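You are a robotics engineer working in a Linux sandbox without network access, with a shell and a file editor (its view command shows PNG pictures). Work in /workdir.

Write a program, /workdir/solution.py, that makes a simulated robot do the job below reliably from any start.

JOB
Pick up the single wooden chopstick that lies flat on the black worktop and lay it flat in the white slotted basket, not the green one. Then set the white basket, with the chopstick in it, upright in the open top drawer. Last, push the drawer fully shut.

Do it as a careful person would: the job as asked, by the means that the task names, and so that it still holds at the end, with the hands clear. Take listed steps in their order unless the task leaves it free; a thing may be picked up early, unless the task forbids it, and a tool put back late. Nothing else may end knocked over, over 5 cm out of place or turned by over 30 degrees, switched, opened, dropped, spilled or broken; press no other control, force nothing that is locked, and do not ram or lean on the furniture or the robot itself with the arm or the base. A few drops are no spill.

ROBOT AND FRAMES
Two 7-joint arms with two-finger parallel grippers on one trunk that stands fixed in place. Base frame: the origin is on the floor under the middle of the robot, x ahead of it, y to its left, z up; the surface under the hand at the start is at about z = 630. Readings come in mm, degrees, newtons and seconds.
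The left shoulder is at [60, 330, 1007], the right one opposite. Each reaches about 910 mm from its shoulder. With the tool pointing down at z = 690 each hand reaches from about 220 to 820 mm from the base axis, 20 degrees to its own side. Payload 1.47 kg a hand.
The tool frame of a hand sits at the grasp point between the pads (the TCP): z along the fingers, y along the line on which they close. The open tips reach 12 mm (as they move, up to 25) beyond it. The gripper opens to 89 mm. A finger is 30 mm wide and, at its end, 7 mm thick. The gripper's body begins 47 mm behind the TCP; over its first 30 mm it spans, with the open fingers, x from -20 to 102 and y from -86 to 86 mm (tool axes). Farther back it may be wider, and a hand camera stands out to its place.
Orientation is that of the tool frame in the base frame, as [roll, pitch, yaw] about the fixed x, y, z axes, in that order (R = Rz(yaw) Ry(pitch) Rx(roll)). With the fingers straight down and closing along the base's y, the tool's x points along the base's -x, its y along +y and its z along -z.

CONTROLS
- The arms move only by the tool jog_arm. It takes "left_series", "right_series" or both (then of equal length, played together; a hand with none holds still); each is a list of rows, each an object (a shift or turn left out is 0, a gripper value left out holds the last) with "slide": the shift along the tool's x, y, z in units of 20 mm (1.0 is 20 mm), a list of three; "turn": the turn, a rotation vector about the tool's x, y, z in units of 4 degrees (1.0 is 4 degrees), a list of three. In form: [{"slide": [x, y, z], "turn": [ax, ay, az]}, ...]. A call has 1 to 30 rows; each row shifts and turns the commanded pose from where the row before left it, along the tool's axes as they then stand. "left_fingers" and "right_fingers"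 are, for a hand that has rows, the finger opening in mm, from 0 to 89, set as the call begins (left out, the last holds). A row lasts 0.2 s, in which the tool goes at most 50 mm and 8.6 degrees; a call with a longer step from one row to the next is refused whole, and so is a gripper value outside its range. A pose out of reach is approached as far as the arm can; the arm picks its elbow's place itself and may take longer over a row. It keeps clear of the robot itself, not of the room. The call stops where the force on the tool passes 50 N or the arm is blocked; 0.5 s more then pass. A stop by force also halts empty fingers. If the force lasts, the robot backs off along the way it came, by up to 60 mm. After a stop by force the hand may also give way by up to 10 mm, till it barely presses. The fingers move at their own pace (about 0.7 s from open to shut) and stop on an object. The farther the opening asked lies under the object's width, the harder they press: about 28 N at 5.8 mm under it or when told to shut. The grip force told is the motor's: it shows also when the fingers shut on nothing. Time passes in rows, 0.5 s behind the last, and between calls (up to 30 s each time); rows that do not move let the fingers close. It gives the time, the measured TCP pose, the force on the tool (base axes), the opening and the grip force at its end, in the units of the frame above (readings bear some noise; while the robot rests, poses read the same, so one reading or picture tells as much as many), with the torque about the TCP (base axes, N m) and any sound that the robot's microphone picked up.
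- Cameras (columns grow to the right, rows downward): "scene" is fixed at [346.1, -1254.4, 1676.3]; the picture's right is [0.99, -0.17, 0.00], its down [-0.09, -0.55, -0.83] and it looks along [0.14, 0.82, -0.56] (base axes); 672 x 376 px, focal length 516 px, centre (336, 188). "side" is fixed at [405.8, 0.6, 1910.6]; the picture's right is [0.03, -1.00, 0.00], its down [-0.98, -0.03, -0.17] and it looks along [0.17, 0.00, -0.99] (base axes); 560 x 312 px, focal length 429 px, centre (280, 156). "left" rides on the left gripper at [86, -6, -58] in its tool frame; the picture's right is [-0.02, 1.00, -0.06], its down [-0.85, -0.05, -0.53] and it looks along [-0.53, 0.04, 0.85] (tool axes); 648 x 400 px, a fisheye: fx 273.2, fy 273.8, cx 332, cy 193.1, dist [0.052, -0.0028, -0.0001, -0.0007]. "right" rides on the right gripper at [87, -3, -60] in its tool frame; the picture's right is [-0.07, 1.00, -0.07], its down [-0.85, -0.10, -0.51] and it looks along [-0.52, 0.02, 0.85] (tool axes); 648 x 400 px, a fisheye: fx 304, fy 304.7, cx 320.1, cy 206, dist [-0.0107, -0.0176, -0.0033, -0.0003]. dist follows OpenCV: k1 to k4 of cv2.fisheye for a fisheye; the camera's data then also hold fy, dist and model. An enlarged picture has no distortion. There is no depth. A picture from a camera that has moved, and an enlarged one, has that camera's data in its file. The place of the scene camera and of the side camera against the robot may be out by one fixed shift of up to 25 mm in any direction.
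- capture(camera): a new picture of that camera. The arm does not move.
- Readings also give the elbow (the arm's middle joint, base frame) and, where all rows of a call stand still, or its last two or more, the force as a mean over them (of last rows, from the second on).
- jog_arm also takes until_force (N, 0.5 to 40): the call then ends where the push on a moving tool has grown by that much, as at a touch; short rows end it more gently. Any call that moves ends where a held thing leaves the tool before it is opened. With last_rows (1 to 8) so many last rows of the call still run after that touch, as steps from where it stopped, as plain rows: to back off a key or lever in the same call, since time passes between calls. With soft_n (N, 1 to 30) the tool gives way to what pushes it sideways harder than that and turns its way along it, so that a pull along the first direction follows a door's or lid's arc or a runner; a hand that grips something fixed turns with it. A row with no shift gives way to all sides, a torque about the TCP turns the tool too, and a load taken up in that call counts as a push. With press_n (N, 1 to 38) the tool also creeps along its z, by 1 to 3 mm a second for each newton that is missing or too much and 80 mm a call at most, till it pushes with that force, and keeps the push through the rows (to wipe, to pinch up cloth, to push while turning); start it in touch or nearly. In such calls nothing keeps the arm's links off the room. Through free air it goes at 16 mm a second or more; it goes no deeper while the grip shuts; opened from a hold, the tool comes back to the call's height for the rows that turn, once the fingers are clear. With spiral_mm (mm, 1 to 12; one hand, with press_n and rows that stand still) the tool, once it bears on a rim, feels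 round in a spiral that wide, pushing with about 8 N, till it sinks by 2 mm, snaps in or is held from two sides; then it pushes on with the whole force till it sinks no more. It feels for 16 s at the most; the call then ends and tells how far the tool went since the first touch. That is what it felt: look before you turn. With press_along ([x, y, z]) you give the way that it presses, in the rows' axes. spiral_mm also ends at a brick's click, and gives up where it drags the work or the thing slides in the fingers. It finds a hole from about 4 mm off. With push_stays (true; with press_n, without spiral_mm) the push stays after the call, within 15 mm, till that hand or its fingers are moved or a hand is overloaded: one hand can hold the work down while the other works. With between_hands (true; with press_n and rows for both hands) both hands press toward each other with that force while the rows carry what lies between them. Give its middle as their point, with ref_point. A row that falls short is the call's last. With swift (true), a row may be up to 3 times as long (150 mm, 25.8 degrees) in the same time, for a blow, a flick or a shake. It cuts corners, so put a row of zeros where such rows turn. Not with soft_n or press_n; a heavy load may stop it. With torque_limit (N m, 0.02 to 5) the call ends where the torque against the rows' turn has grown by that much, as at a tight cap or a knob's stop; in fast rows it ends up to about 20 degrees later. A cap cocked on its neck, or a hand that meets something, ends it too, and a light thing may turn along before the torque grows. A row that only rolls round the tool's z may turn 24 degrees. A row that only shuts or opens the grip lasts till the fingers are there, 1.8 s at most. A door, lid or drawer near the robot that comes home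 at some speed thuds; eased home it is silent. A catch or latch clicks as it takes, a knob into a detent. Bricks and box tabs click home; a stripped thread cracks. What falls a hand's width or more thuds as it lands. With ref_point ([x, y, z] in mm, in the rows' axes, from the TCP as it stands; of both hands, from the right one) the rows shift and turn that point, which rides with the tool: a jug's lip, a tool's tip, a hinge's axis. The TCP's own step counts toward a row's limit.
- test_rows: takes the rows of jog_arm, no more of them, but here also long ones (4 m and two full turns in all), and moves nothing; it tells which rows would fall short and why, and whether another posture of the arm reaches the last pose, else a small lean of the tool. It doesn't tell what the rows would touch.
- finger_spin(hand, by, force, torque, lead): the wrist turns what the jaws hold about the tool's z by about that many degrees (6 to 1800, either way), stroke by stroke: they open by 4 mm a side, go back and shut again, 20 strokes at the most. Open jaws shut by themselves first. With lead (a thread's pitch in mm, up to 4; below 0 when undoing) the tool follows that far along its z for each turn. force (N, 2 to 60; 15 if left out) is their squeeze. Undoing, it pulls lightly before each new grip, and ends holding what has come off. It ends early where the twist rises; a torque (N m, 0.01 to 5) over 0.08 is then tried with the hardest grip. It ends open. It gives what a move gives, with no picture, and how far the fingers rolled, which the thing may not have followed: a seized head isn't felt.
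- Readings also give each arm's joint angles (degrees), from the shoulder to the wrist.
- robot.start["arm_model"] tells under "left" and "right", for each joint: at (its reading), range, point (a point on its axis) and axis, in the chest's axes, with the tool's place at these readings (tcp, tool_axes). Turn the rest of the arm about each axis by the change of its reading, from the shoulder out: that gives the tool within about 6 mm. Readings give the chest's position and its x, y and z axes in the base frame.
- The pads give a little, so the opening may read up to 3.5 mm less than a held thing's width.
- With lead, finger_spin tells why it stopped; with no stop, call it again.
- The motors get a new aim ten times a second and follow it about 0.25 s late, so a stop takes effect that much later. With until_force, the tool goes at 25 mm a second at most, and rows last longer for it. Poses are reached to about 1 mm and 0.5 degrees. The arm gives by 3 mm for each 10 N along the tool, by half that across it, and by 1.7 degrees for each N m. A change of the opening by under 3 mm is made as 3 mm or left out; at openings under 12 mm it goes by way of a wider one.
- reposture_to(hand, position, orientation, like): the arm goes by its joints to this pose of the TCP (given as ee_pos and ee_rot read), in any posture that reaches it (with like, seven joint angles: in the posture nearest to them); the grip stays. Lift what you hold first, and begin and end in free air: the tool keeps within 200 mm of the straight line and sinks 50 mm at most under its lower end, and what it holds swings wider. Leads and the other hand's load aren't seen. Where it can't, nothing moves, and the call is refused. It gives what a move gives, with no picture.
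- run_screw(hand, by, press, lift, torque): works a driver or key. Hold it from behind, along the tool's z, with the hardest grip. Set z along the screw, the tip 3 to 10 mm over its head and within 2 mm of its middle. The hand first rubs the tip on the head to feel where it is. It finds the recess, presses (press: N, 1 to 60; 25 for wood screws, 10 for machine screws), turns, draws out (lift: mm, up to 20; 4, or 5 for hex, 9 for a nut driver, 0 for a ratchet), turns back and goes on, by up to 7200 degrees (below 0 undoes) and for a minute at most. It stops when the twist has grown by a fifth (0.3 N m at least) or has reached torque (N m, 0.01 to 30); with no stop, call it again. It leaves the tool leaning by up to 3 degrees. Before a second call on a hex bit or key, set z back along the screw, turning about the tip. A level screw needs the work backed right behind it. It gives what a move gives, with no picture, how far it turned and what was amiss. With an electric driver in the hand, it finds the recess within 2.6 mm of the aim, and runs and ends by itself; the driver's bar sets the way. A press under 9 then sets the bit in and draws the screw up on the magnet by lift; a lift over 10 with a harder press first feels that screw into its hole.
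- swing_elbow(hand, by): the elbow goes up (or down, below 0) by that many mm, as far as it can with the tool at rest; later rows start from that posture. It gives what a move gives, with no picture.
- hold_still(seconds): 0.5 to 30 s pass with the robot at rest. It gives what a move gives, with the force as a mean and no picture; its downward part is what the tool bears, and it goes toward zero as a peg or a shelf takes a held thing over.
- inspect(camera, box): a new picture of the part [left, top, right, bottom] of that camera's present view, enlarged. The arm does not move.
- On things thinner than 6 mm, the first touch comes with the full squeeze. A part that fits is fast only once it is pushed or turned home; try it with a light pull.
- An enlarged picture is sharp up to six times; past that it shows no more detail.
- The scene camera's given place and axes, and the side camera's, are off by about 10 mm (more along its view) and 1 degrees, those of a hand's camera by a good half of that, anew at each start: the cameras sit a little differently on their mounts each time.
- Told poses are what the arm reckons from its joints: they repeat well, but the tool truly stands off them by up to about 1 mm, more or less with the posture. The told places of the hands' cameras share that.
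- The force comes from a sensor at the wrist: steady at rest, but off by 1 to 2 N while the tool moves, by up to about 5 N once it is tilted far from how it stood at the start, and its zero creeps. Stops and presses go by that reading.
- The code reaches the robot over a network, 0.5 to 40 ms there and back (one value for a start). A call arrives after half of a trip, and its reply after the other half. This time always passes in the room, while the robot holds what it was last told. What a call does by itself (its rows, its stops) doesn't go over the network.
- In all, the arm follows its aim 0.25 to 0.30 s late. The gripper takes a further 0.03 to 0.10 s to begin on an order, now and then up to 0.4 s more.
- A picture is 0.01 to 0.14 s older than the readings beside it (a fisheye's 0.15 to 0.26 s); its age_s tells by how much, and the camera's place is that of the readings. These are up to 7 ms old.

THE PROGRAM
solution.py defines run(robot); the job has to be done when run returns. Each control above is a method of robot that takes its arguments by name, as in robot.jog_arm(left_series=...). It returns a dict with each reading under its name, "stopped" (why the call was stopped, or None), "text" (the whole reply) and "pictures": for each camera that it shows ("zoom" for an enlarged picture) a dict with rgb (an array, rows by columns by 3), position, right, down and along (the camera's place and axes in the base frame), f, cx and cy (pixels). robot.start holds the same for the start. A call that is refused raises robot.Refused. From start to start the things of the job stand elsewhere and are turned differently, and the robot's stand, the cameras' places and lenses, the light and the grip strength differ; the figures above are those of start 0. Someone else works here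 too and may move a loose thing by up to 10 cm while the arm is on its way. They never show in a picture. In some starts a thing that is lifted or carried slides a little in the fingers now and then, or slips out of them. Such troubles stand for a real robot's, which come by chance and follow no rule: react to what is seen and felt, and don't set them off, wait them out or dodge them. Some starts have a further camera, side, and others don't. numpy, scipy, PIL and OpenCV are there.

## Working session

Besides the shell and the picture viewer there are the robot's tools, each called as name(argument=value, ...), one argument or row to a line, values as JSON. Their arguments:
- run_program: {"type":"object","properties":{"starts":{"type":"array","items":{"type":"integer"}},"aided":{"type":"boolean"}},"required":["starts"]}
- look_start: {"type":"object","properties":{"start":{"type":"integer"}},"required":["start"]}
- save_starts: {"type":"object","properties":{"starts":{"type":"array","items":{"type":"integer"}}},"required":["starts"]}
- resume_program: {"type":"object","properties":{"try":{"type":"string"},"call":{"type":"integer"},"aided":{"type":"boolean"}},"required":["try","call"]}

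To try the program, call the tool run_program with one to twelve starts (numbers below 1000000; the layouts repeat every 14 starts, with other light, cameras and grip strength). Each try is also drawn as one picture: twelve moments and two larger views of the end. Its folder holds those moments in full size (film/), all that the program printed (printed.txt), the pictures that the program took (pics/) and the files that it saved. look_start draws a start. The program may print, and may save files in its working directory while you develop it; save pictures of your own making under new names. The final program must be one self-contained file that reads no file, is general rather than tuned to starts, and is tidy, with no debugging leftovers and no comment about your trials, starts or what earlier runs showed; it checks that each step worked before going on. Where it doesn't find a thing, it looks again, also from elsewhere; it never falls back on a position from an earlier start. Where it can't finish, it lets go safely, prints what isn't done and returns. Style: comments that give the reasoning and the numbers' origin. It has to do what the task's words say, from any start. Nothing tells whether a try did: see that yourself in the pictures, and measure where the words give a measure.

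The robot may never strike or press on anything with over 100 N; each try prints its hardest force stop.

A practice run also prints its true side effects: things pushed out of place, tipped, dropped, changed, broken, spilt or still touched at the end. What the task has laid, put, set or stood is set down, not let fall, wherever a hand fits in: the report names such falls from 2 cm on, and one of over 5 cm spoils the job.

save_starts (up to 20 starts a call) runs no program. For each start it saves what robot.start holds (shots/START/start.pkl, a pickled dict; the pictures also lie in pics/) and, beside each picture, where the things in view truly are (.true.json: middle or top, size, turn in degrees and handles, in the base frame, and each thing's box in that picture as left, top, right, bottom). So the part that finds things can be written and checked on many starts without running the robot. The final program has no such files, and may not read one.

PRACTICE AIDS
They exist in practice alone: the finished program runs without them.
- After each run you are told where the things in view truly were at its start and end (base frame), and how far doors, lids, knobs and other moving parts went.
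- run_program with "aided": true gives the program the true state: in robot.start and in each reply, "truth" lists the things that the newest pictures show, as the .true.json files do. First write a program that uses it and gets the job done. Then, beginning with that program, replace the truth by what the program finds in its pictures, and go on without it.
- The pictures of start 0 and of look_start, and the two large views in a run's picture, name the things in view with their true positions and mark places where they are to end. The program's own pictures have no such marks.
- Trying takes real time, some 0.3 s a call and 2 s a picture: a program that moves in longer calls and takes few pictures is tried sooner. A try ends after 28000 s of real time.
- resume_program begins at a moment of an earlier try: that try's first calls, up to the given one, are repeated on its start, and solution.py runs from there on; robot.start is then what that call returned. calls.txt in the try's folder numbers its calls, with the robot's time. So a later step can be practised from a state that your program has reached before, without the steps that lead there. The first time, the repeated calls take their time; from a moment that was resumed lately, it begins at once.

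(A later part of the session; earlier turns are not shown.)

```bash
cd /workdir && wc -l parts/*.py && cat parts/10_head.py parts/20_view.py parts/30_things.py
```

```text
   93 parts/10_head.py
  201 parts/20_view.py
  349 parts/30_things.py
  214 parts/40_arm.py
  255 parts/50_plan.py
  563 parts/60_job.py
 1675 total
"""Lay the chopstick in the white basket, set the basket in the drawer, shut the drawer.

Lengths are in mm, angles in degrees, forces in N.  The things are found by fitting their
outlines to the pictures of the hand cameras; the last millimetres of height come by touch.
"""
from collections import namedtuple
from contextlib import suppress
from itertools import product

import cv2
import numpy as np
from scipy.spatial.transform import Rotation

UP = np.array([0.0, 0.0, 1.0])

# The kitchen frame has its origin at the worktop's height over the handle of the shut drawer,
# u (x) into the cabinet and v (y) to the left.  Sizes are triangulated from pictures.
USUAL_WORKTOP_Z = 850.0    # seeds the first fit only; the true height is measured
EDGE_U, EDGE_Z = 16.0, -40.0                      # lower front edge of the worktop
PANEL_OUT, PANEL_IN, PANEL_TOP, PANEL_HALF = 30.0, 47.0, -50.5, 314.5    # front of the drawer
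SIDE_IN, SIDE_OUT, SIDE_TOP = 257.0, 272.0, -106.0                       # its side walls
FLOOR_Z = -220.0                                                         # its floor
HANDLE_U, HANDLE_Z, HANDLE_HALF = -5.0, -133.0, 70.0
TRAVEL = 420.0

# The basket, from the middle of its underside, x along it: length, width, corner radius, height.
RIM = (278.0, 106.5, 25.0, 47.0)
FOOT = (262.0, 88.0, 18.0, 2.0)
BASKET_FLOOR, FLOOR_LENGTH = 3.5, 254.0
SLOT_PITCH, SLOT_WIDTH, SLOT_LENGTH, SLOT_Z = 20.4, 7.5, 66.5, 1.5
WINDOWS = ((6.5, 33.5), (46.5, 73.5), (84.5, 90.5))    # their ends, in each half of a long wall
WINDOW_TOP = 30.5

BASKET_FOUND, BASKET_EXPECTED = 0.66, 0.52    # see basket_quality

# The chopstick is bare tan wood but for a white and blue sleeve on its thick end.
STICK_LENGTH, STICK_RADIUS = 240.0, 3.5
SLEEVE_END = -40.0         # from the middle, toward the tip
TAN = 0.25                 # the wood is at least this much redder (log of red over blue) than grey
STICK_FOUND = 0.72         # share of it borne out; other lines come to 0.55 at the most
STICK_GLIMPSED = 0.4       # enough where it is expected, but partly out of sight

# The arm, from its arm_model: the wrist's middle lies 247 behind the TCP and 76 to the side, and
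# is 649 from the shoulder when the elbow is straight.
WRIST_BEHIND, WRIST_ASIDE = 247.0, 76.0
MOST_STRETCH, LEAST_STRETCH = 638.0, 290.0
MOST_TWIST = 150.0         # the last joint turns 175 each way; the rest is for the elbow's swing
TIP = 25.0                 # nearly shut fingers end so far beyond the TCP
WIDE_OPEN = 89.0


class Failed(Exception):
    """A step cannot be finished; the text tells why."""


class Hopeless(Failed):
    """Trying again would not help."""


def turn(axis, angle):
    """Rotation matrix about axis 0, 1 or 2 (x, y, z)."""
    c, s = np.cos(np.radians(angle)), np.sin(np.radians(angle))
    i, j = (axis + 1) % 3, (axis + 2) % 3
    matrix = np.eye(3)
    matrix[i, i], matrix[i, j], matrix[j, i], matrix[j, j] = c, -s, s, c
    return matrix


def along(heading):
    return turn(2, heading)[:, 0]


def heading_of(vector):
    return np.degrees(np.arctan2(vector[1], vector[0]))


def wrap(angle, period=360.0):
    return (angle + period / 2) % period - period / 2


def length(vectors):
    return np.linalg.norm(vectors, axis=-1)


def unit(vectors):
    return vectors / (length(vectors)[..., None] + 1e-9)


def lattice(*axes):
    """All combinations of the values on the axes, with the coordinates last."""
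    return np.stack(np.meshgrid(*axes, indexing="ij"), -1).astype(float)


# ---------------------------------------------------------------------------- pictures

class View:
    """A picture with its camera's model; shift corrects the camera's told place."""

    def __init__(self, picture, shift=0.0):
        self.rgb = cv2.GaussianBlur(picture["rgb"].astype(np.float32), (0, 0), 0.7)
        self.grey = self.rgb.mean(2)
        # Log brightness makes contrasts independent of exposure; the 12 tames grain in the dark.
        self.log = np.log(self.grey + 12)
        self.redness = np.log((self.rgb[..., 0] + 12) / (self.rgb[..., 2] + 12))
        self.place = np.array(picture["position"]) + shift
        told = np.array([picture["right"], picture["down"], picture["along"]]).T
        self.axes = Rotation.from_matrix(told).as_matrix()
        self.focal = np.array([picture["f"], picture.get("fy", picture["f"])])
        self.centre = np.array([picture["cx"], picture["cy"]])
        self.dist = picture["dist"] if picture.get("model") == "fisheye" else None
        rows, columns = self.grey.shape
        self.clear = np.zeros((rows, columns), np.float32)
        self.clear[3:-3, 3:-3] = 1
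        if self.dist is not None:    # a fisheye is black outside a circle as wide as the picture
            offset = lattice(np.arange(rows) - rows / 2, np.arange(columns) - columns / 2)
            self.clear[length(offset) > 0.47 * columns] = 0

    def project(self, points):
        ray = (points - self.place) @ self.axes
        if self.dist is None:
            return ray[..., :2] / np.maximum(ray[..., 2:], 1e-3) * self.focal + self.centre
        radius = np.hypot(ray[..., 0], ray[..., 1]) + 1e-9
        angle = np.minimum(np.arctan2(radius, ray[..., 2]), 1.4)
        bent = angle * np.polyval([*self.dist[::-1], 1.0], angle * angle)
        return ray[..., :2] * (bent / radius)[..., None] * self.focal + self.centre

    def sample(self, image, pixels):
        grid = np.clip(pixels, -9, 9999).astype(np.float32).reshape(-1, pixels.shape[-2], 2)
        values = [cv2.remap(image, grid[i:i + 30000], None, cv2.INTER_LINEAR)
                  for i in range(0, len(grid), 30000)]    # remap takes under 32767 rows
        return np.concatenate(values).reshape(pixels.shape[:-1] + image.shape[2:])

    def at(self, image, points):
        return self.sample(image, self.project(points))

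    def sees(self, points):
        return self.at(self.clear, points) > 0.99

    def hide(self, corners):
        """Marks what lies behind the convex body with these corners as unseen."""
        hull = cv2.convexHull(np.clip(self.project(corners), -999, 1999).astype(np.int32))
        cv2.fillConvexPoly(self.clear, hull, 0.0)


class Overhead:
    """A picture laid on a level square about a point, to be searched at any heading."""

    def __init__(self, view, image, middle, half, step):
        self.middle, self.step, self.n = middle, step, int(half / step)
        ticks = np.arange(-self.n, self.n + 1) * step
        self.points = lattice(ticks, ticks, [0])[:, :, 0] + middle
        pixels = view.project(self.points)
        self.image = view.sample(image, pixels)
        self.seen = (view.sample(view.clear, pixels) > 0.99).astype(np.float32)

    def turned(self, image, heading):
        """The image with its first index running along the heading."""
        matrix = cv2.getRotationMatrix2D((self.n, self.n), -float(heading), 1)
        return cv2.warpAffine(image, matrix, image.shape[1::-1])

    def mean(self, image, long, wide, ahead=0.0, aside=0.0):
        """At each place, the mean over a box that lies so far ahead of it and to its left."""
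        size = [2 * int(side / self.step / 2) + 1 for side in (wide, long)]
        shift = np.float32([[1, 0, -aside / self.step], [0, 1, -ahead / self.step]])
        return cv2.warpAffine(cv2.blur(image, size, borderType=cv2.BORDER_CONSTANT), shift,
                              image.shape[1::-1])

    def best(self, score, headings, count, apart):
        """The places and headings where score(heading), a turned image, is highest."""
        peaks = []
        for heading in headings:
            image = score(heading)
            for _ in range(count):
                _, value, _, (column, row) = cv2.minMaxLoc(image)
                offset = np.array([row - self.n, column - self.n, 0]) * self.step
                peaks.append((value, self.middle + turn(2, heading) @ offset, heading))
                cv2.circle(image, (column, row), int(apart / self.step), 0.0, -1)
        kept = []
        for value, place, heading in sorted(peaks, key=lambda peak: -peak[0]):
            if value > 0 and all(length(place - other) > apart for other, _ in kept):
                kept.append((place, heading))
        return kept[:count]


# Points on a thing's edges, the edges' directions, the side that is brighter (0 if either may
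# be), and whether the thing itself leaves each in sight.
Edges = namedtuple("Edges", "points tangents bright shown")


def cross_sections(view, edges, offsets):
    """Brightness across the edges in sight, turned so that it should rise along the offsets."""
    pixels = view.project(edges.points)
    used = edges.shown & (view.sample(view.clear, pixels) > 0.99)
    normals = unit(view.project(edges.points + edges.tangents) - pixels)[:, ::-1] * [-1, 1]
    side = np.sign(((view.project(edges.points + edges.bright) - pixels) * normals).sum(1))
    normals[side < 0] *= -1
    profiles = view.sample(view.grey, pixels[:, None] + normals[:, None] * offsets[:, None])
    return profiles, side == 0, used, pixels, normals


def edge_strength(view, edges):
    """Sum of the contrasts across the edges, each capped so that no few can dominate."""
    profiles, either, used, _, _ = cross_sections(view, edges, np.array([-2.0, 2.0]))
    step = np.diff(np.log(profiles + 12))[:, 0]
    return np.clip(np.where(either, abs(step), step), 0, 0.3)[used].sum()


def edge_offsets(view, edges, reach):
    """How many pixels off each edge the picture's steepest step lies, and how clear that is."""
    offsets = np.arange(-reach - 1, reach + 1.1, 0.5)
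    profiles, either, used, pixels, normals = cross_sections(view, edges, offsets)
    slope = profiles[:, 2:] - profiles[:, :-2]
    slope[either] = abs(slope[either])
    nearness = np.exp(-0.5 * (offsets[1:-1] / reach) ** 2)
    peak = np.clip((slope * nearness).argmax(1), 1, slope.shape[1] - 2)
    each = np.arange(len(peak))
    before, top, after = (slope[each, peak + i] for i in (-1, 0, 1))
    vertex = np.clip(0.5 * (before - after) / np.minimum(before - 2 * top + after, -1e-6), -1, 1)
    clarity = np.clip(top / (profiles[each, peak + 1] + 15) / 0.08, 0, 1)    # 8 % a pixel is sharp
    return offsets[peak + 1] + 0.5 * vertex, clarity * used, used, pixels, normals


def fit_edges(view, model, guess, spread, reaches=(10, 7, 5, 3, 2, 2)):
    """Robust least-squares fit of model(values, camera's place) -> Edges to the view.

    spread tells how far each value may be from its guess (0 holds it fixed).  The search across
    the edges narrows from round to round by the given reaches in pixels.
    """
    guess, spread = np.array(guess, float), np.array(spread, float)
    values, free = guess.copy(), np.flatnonzero(spread)
    for reach in reaches:
        errors, clarity, _, pixels, normals = edge_offsets(view, model(values, view.place), reach)
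        nudged = [model(values + 0.01 * np.eye(len(values))[i], view.place).points for i in free]
        slopes = ((view.project(np.array(nudged)) - pixels) * normals).sum(2).T / 0.01
        prior, step = spread[free] ** -2, np.zeros(len(free))
        for _ in range(5):
            weighted = slopes.T * clarity ** 2 / (1 + (4 * (errors - slopes @ step) / reach) ** 2)
            step = np.linalg.solve(weighted @ slopes + np.diag(prior),
                                   weighted @ errors - prior * (values - guess)[free])
        values[free] += step
    return values


def edge_hits(view, edges, within):
    """Which edge points the picture bears out within so many pixels, and which are in sight."""
    error, clarity, used, _, _ = edge_offsets(view, edges, within + 2)
    return (abs(error) < within) & (clarity > 0.4), used


def share(hits, used):
    """Share of hits; the 6 keeps a handful of points in sight from passing as a match."""
    return hits.sum() / (used.sum() + 6)


def lines(*segments):
    """Edge points, directions and bright sides of segments (start, end, count, bright side)."""
    parts = [(np.linspace(start, end, count), np.tile(unit(np.subtract(end, start)), (count, 1)),
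              np.tile(bright, (count, 1))) for start, end, count, bright in segments]
    return [np.vstack(column).astype(float) for column in zip(*parts)]


def camera_shift(pictures):
    """A hand camera's true place less its told one, in tool axes, by where it sees the fingers.

    pictures: (picture, TCP, tool axes, opening) with the fingers wide open.  The mounts are off
    by up to some 20 mm, far more than the job allows, but the fingers' shape is known: 30 wide,
    7 thick at the end, reaching 12 beyond the TCP.
    """
    def score(shifts, picture, tcp, axes, opening):
        segments = []
        for side in (1, -1):
            inner, outer = side * opening / 2, side * (opening / 2 + 7)
            segments += [([14.8, outer, 11], [14.8, outer, -1], 6, 0),
                         ([14.8, inner + side * 2.5, 11.7], [14.8, outer - side * 1.5, 11.7], 3, 0),
                         ([-11, inner, 11.7], [11, inner, 11.7], 9, 0),
                         ([-14.8, inner, 8], [-14.8, inner, -20], 10, 0)]
        points, tangents, _ = lines(*segments)
        view = View(picture)
        gradient = np.dstack(np.gradient(cv2.GaussianBlur(view.log, (0, 0), 0.7))[::-1])
        way = unit(view.project((points + tangents) @ axes.T + tcp)
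                   - view.project(points @ axes.T + tcp))
        seen = view.at(gradient, (points - shifts[:, None]) @ axes.T + tcp)
        across, lengthwise = (abs((seen * v).sum(2)) for v in (way[:, ::-1] * [-1, 1], way))
        return np.tanh(np.maximum(across - lengthwise, 0) / 0.1).mean(1)

    best = np.zeros(3)
    for half, step in ((24, 1.5), (2, 0.5), (0.5, 0.25)):
        ticks = np.arange(-half, half + 0.1, step)
        shifts = lattice(ticks, ticks, ticks).reshape(-1, 3) + best
        doubt = 0.2 * (length(shifts) / 25) ** 2    # of two like matches the smaller shift wins
        best = shifts[(sum(score(shifts, *shot) for shot in pictures) - doubt * (half > 2)).argmax()]
    return best


# ---------------------------------------------------------------------------- the kitchen

class Kitchen(namedtuple("Kitchen", "x y z heading opening")):
    """Where the kitchen frame is, and how far the drawer stands open."""

    def to_base(self, points):
        return np.asarray(points, float) @ turn(2, self.heading).T + self[:3]

    def from_base(self, points):
        return (points - np.array(self[:3])) @ turn(2, self.heading)


FIXED_EDGES = lines(*[([EDGE_U, a, EDGE_Z], [EDGE_U, b, EDGE_Z], 18, [-1, 0, 0])
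                      for a, b in ((-700, -330), (-150, 150), (330, 800))])
SIDE_EDGES = lines(*[segment for s in (1, -1) for segment in (
    ([-130, s * SIDE_IN, FLOOR_Z], [40, s * SIDE_IN, FLOOR_Z], 14, [0, -s, 0]),
    ([-150, s * SIDE_OUT, SIDE_TOP], [-30, s * SIDE_OUT, SIDE_TOP], 14, [0, s, 0]))])
< truncated lines 320-346 >
...0, 1101, 40), [USUAL_WORKTOP_Z + EDGE_Z])
    scores = []
    for heading in headings:
        points = local[:, :, 0] @ turn(2, heading).T
        light, seen, n = view.at(view.log, points), view.sees(points), len(distances)
        behind = np.maximum.reduce([light[i:i + n] for i in (3, 7, 11)])
        scores.append((np.clip(light[:n] - behind, 0, 0.6) * seen[:n] * seen[11:11 + n]).sum(1))
    scores, found = np.array(scores), []
    for _ in range(3):
        i, j = np.unravel_index(scores.argmax(), scores.shape)
        found.append((headings[i], distances[j]))
        scores[max(i - 4, 0):i + 5, max(j - 6, 0):j + 7] = 0
    return found


def kitchen_quality(view, kitchen):
    """The poorest share of edges borne out, among the worktop, the side walls and the front."""
    return min(share(*edge_hits(view, kitchen_edges(kitchen, view.place, [group]), 1.5))
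               for group in (FIXED_EDGES, SIDE_EDGES, FRONT_EDGES))


def find_kitchen(view):
    """The worktop's edge first, then the side walls along it, then the front before it."""
    def scan(options, group):
        strengths = [edge_strength(view, kitchen_edges(o, view.place, [group])) for o in options]
        return options[int(np.argmax(strengths))]

    found = []
    for heading, distance in worktop_lines(view):
        beside = turn(2, heading)[:, 1]
        origin = along(heading) * (distance - EDGE_U) + beside * (beside @ view.place)
        line = fit_edges(view, lambda v, camera: kitchen_edges(v, camera, [FIXED_EDGES]),
                         [*origin[:2], USUAL_WORKTOP_Z, heading, 0], [10, 10, 0, 2, 0])
        kitchen = scan([Kitchen(*Kitchen(*line).to_base([0, v, 0]), line[3], 0)
                        for v in range(-800, 801, 4)], SIDE_EDGES)
        kitchen = scan([kitchen._replace(opening=o) for o in np.arange(120, TRAVEL + 10, 2)],
                       FRONT_EDGES)
        found.append(Kitchen(*fit_edges(view, kitchen_edges, kitchen, [15, 15, 15, 2, 15])))
    best = max(found, key=lambda kitchen: kitchen_quality(view, kitchen))
    return best if kitchen_quality(view, best) > 0.35 else None


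# ---------------------------------------------------------------------------- the basket

class Basket(namedtuple("Basket", "x y z heading roll pitch growth", defaults=(0, 0, 0))):
    """The middle of its underside, its turn, and by how many percent it is over the usual size."""

    @property
    def place(self):
        return np.array(self[:3])

    @property
    def axes(self):
        return turn(2, self.heading) @ turn(0, self.roll) @ turn(1, self.pitch)

    def to_base(self, points):
        return np.asarray(points, float) * (1 + self.growth / 100) @ self.axes.T + self.place

    def from_base(self, points):
        return (points - self.place) @ self.axes / (1 + self.growth / 100)


def outline(long, wide, radius, z):
    """Points round a rounded rectangle, and their outward normals."""
    a, b = long / 2 - radius, wide / 2 - radius
    cores = [(x * a, s * b, 90 * s) for s in (1, -1) for x in np.linspace(-1, 1, 18)]
    cores += [(s * a, y * b, 90 - 90 * s) for s in (1, -1) for y in np.linspace(-1, 1, 6)]
    cores += [(a * np.sign(along(t)[0]), b * np.sign(along(t)[1]), t) for t in range(9, 360, 18)]
    normals = np.array([along(t) for _, _, t in cores])
    return np.array([(x, y, z) for x, y, _ in cores]) + radius * normals, normals


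RIM_POINTS, OUTWARD = outline(*RIM)
FOOT_POINTS, _ = outline(*FOOT)
ROUND = np.cross(UP, OUTWARD)
SLOT_EDGES = lines(*[
    ([x + s * SLOT_WIDTH / 2, -24, SLOT_Z], [x + s * SLOT_WIDTH / 2, 24, SLOT_Z], 4, [s, 0, 0])
    for x in np.arange(-5, 6) * SLOT_PITCH for s in (1, -1)], *[
    ([-5 * SLOT_PITCH, y, SLOT_Z], [5 * SLOT_PITCH, y, SLOT_Z], 11, [0, y, 0])
    for y in (SLOT_LENGTH / 2, -SLOT_LENGTH / 2)])
WINDOW_EDGES = lines(*[
    segment for (a, b), e, s in product(WINDOWS, (1, -1), (1, -1)) for segment in (
        ([e * (a + 3), 48 * s, WINDOW_TOP], [e * (b - 2.9), 48 * s, WINDOW_TOP], 2, UP),
        ([e * a, 47.5 * s, WINDOW_TOP - 3], [e * a, 46.7 * s, WINDOW_TOP - 7], 3, [-e, 0, 0]),
        ([e * b, 47.5 * s, WINDOW_TOP - 3], [e * b, 46.7 * s, WINDOW_TOP - 7], 3, [e, 0, 0]))])
FLOOR_BARS = lattice((np.arange(-5, 5) + 0.5) * SLOT_PITCH, np.arange(-30, 31, 6),
                     [BASKET_FLOOR]).reshape(-1, 3)
# The bridge across the middle slot, and the floor one pitch beyond the last slots.
SOLID_FLOOR = lattice(np.array([-6, 0, 6]) * SLOT_PITCH, np.linspace(-10, 10, 8),
                      [SLOT_Z]).reshape(-1, 3)


def through_rim(points, eye, margin):
    """Which points inside the basket are seen through its top (all in the basket's frame)."""
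    crossing = points + (eye - points) * ((RIM[3] - points[..., 2:]) / (eye[2] - points[..., 2:]))
    return (abs(crossing[..., :2]) < np.array(RIM[:2]) / 2 - margin).all(-1)


def basket_edges(values, camera):
    """Its outline (the rim, or the foot where a wall faces the camera), slots and windows."""
    basket = Basket(*values)
    eye, axes = basket.from_base(camera), basket.axes
    facing = (unit(np.cross(ROUND, RIM_POINTS - FOOT_POINTS)) * unit(eye - RIM_POINTS)).sum(1)
    points, tangents, bright = map(np.vstack, zip((RIM_POINTS, ROUND, -OUTWARD),
                                                  (FOOT_POINTS, ROUND, -OUTWARD),
                                                  SLOT_EDGES, WINDOW_EDGES))
    shown = [facing < -0.02, facing > 0.1, through_rim(SLOT_EDGES[0], eye, 6),
             through_rim(WINDOW_EDGES[0], eye, 6)]
    return Edges(basket.to_base(points), tangents @ axes.T, bright @ axes.T, np.hstack(shown))


def basket_hits(view, basket):
    """Which of its edge points are borne out to within 1.4 mm, and which are in sight."""
    within = np.clip(1.4 * view.focal[0] / length(view.place - basket.place), 1.2, 3)
    return edge_hits(view, basket_edges(basket, view.place), within)


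def basket_quality(view, basket):
    """Mean share of edges borne out, over the best three of long walls, ends, slots and windows.

    From close by the ends are out of sight, from afar the windows.  A basket comes to about 0.8,
    other light things to under 0.5.
    """
    hits, used = basket_hits(view, basket)
    kind = np.r_[np.tile(abs(OUTWARD[:, 0]) > 0.4, 2), np.full(len(SLOT_EDGES[0]), 2),
                 np.full(len(WINDOW_EDGES[0]), 3)]
    return np.sort([share(hits[kind == k], used[kind == k]) for k in range(4)])[1:].mean()


def basket_match(view, basket):
    """Ranks fits of one basket: the share of edges borne out, less 2 % for each point of solid
    floor that shows a slot, since slots and windows also fit whole pitches further on."""
    points = np.array([basket.to_base(SOLID_FLOOR + [x, 0, 0]) for x in (-8, 0, 8)])
    before, on, after = view.at(view.log, points)
    in_sight = view.sees(points[1]) & through_rim(SOLID_FLOOR, basket.from_base(view.place), 6)
    slotted = in_sight & (np.minimum(before, after) - on > 0.5)
    return share(*basket_hits(view, basket)) - 0.02 * slotted.sum()


def fit_basket(view, seed):
    """The best fit of an upright basket near the seed or up to five slots along from it."""
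    def from_seeds(basket, shifts, reaches):
        fits = [Basket(*fit_edges(view, basket_edges, [*basket.to_base([x, 0, 0]), *basket[3:]],
                                  (15, 15, 2, 5, 0, 0, 2), reaches)) for x in shifts]
        return max(fits, key=lambda fit: basket_match(view, fit))

    rough = from_seeds(seed, (0, -7, 7), (14, 10, 7, 5, 3, 2))
    return from_seeds(rough._replace(z=seed.z, growth=seed.growth),
                      np.arange(-5, 6) * SLOT_PITCH, (5, 4, 3, 2, 2))


def find_baskets(view, middle, half):
    """Baskets that stand on the level of middle, within the square about it."""
    plan = Overhead(view, view.log, middle + RIM[3] * UP, half, 4.0)

    def score(heading):
        """Lighter inside each of the rim's four sides than outside; unseen sides count a little."""
        image, seen = (plan.turned(i, heading) for i in (plan.image * plan.seen, plan.seen))

        def level(*box):
            part = plan.mean(seen, *box)
            return plan.mean(image, *box) / (part + 1e-3), part > 0.3

        total = 0
        for s in (1, -1):
            for inner, outer in (((230, 4, 0, 50 * s), (230, 12, 0, 63 * s)),
                                 ((4, 60, 136 * s, 0), (12, 60, 149 * s, 0))):
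                (light, known), (dark, shown) = level(*inner), level(*outer)
                total += np.where(known & shown, np.tanh(2 * (light - dark)), np.float32(0.15))
        return total

    fits = [fit_basket(view, Basket(*place - RIM[3] * UP, heading))
            for place, heading in plan.best(score, range(0, 180, 2), 5, 80)]
    return [basket for basket in fits if basket_quality(view, basket) > BASKET_FOUND]


def is_white(view, basket):
    """The green basket has the same shape, so the floor's colour decides.

    Held against the whole picture, which takes the colour cast out, the white one's green is
    2 to 10 % weaker than its red and blue, the green one's 8 to 14 % stronger.
    """
    bars = basket.to_base(FLOOR_BARS)
    floor, picture = view.at(view.rgb, bars)[view.sees(bars)], view.rgb[view.clear > 0]
    red, green, blue = np.log((floor.sum(0) + 1) / picture.sum(0))
    return green - (red + blue) / 2 < 0.035


def find_white_basket(view, middle, half):
    white = [basket for basket in find_baskets(view, middle, half) if is_white(view, basket)]
    return max(white, key=lambda basket: basket_match(view, basket), default=None)


# ---------------------------------------------------------------------------- the chopstick

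# Its middle, the heading toward its tip, and how much of it the picture bears out (0 to 1).
Stick = namedtuple("Stick", "place heading quality")


def strip(view, image, place, way, half):
    """The image beside a line: a row for each mm along it, a column for each mm across (+-22)."""
    local = lattice(np.arange(-half, half + 1), np.arange(-22, 23))
    points = place + local @ np.array([way, unit(np.cross(UP, way))])
    return view.at(image, points), view.sees(points[:, 19:26]).all(1)


def ridge(values):
    """By how much a strip's middle stands out over its flanks, which lie beyond its blur."""
    left, middle, right = (values[:, column - 1:column + 2].mean(1) for column in (10, 22, 34))
    return middle - (left + right) / 2


def centre_line(view, image, place, way, half):
    """Moves a line onto the streak that stands out in the image within 9 mm of it."""
    for _ in range(3):
        values, seen = strip(view, image, place, way, half)
        values = cv2.blur(values, (3, 9))
        ridges = values[:, 13:32] - np.maximum(values[:, 1:20], values[:, 25:44])
        peak = ridges.max(1)
        weights = np.maximum(ridges - 0.5 * peak[:, None], 0)
        offsets = weights @ np.arange(-9, 10) / (weights.sum(1) + 1e-9)
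        s, fit = np.arange(-half, half + 1), np.zeros(2)
        good = seen & (peak > TAN / 2)
        if good.sum() < 20:
            break
        for tolerance in (6, 3, 1.5, 1):
            misses = (offsets - np.polyval(fit, s))[good] / tolerance
            fit = np.polyfit(s[good], offsets[good], 1, w=1 / (1 + misses ** 2))
        beside = unit(np.cross(UP, way))
        place, way = place + fit[1] * beside, unit(way + fit[0] * beside)
    return place, way


def stick_evidence(view, place, way, half):
    """For each mm along a line: bare wood there, or the sleeve (+1 yes, -1 no, 0 unseen)."""
    redness, seen = strip(view, view.redness, place, way, half)
    red, light = ridge(redness), ridge(strip(view, view.log, place, way, half)[0])
    tan = red[seen & (red > TAN / 2)]
    level = max(np.median(tan), TAN) if len(tan) else TAN
    wood = np.clip(4 * red / level - 2, -1, 1)    # changes sign half way up the step
    sleeve = np.minimum(-wood, np.clip(np.maximum(light / 0.25, -red / 0.08) - 1, -1, 1))
    return wood * seen, sleeve * seen


def stick_match(wood, sleeve):
    """For each place of the middle, how well a chopstick pointing up the line explains it."""
    s = np.arange(-STICK_LENGTH / 2 - 10, STICK_LENGTH / 2 + 11)
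    bare, covered = (s > SLEEVE_END) & (s <= s[-1] - 10), (s <= SLEEVE_END) & (s >= s[0] + 10)
    return (np.correlate(wood, bare - 0.5 * ~bare, "same")
            + np.correlate(sleeve, 0.5 * covered - 0.25 * (s < s[0] + 10), "same"))


def fit_stick(view, place, heading):
    """The chopstick whose bare part has its middle about at the place."""
    place, way = centre_line(view, view.redness, place, along(heading), 70)
    wood, sleeve = stick_evidence(view, place, way, 260)
    options = []
    for sign in (1, -1):
        match = stick_match(wood[::sign], sleeve[::sign])
        middle = np.flatnonzero(match > match.max() - 0.5).mean()
        # A perfect match comes to 160 for the wood and 80 for the sleeve.
        options.append(Stick(place + sign * way * (middle - 260), heading_of(sign * way),
                             match.max() / STICK_LENGTH))
    return max(options, key=lambda stick: stick.quality)


def find_stick(view, middle, half, wanted, least):
    """The best chopstick that passes wanted(), on the level of middle in the square about it."""
    plan = Overhead(view, view.redness, middle + STICK_RADIUS * UP, half, 2.0)

    def score(heading):
        image, seen = (plan.turned(i, heading) for i in (plan.image, plan.seen))
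        line, left, right = (plan.mean(image, 14, 2, 0, aside) for aside in (0, 12, -12))
        return plan.mean(np.clip(line - np.maximum(left, right), -0.1, TAN) * seen, 150, 2)

    sticks = [fit_stick(view, *seed) for seed in plan.best(score, np.arange(0, 180, 2.5), 5, 90)]
    return max((stick for stick in sticks if stick.quality > least and wanted(stick)),
               key=lambda stick: stick.quality, default=None)


def sharpened(view, stick):
    """Against the black worktop, brightness shows all its length, and more sharply than colour."""
    place, way = centre_line(view, view.log, stick.place, along(stick.heading), 115)
    return stick._replace(place=place, heading=heading_of(way))


def stick_ends(stick):
    return stick.place + np.outer([-0.5, 0.5], STICK_LENGTH * along(stick.heading))


def is_over(stick, basket):
    return (abs(basket.from_base(stick.place)[:2]) < [100, RIM[1] / 2]).all()


def stick_in(view, basket):
    """The chopstick, if it is seen over the basket's floor."""
    return find_stick(view, basket.to_base([0, 0, BASKET_FLOOR]), 170,
                      lambda stick: is_over(stick, basket), STICK_GLIMPSED)


def lies_flat(stick, basket):
    """Whether both its ends are over the basket's floor, with 5 mm allowed for the measuring."""
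    core = np.array([FLOOR_LENGTH, FOOT[1] - 6]) / 2 - FOOT[2]
    return box_distance(basket.from_base(stick_ends(stick))[:, :2], -core, core).max() < FOOT[2] + 5
```

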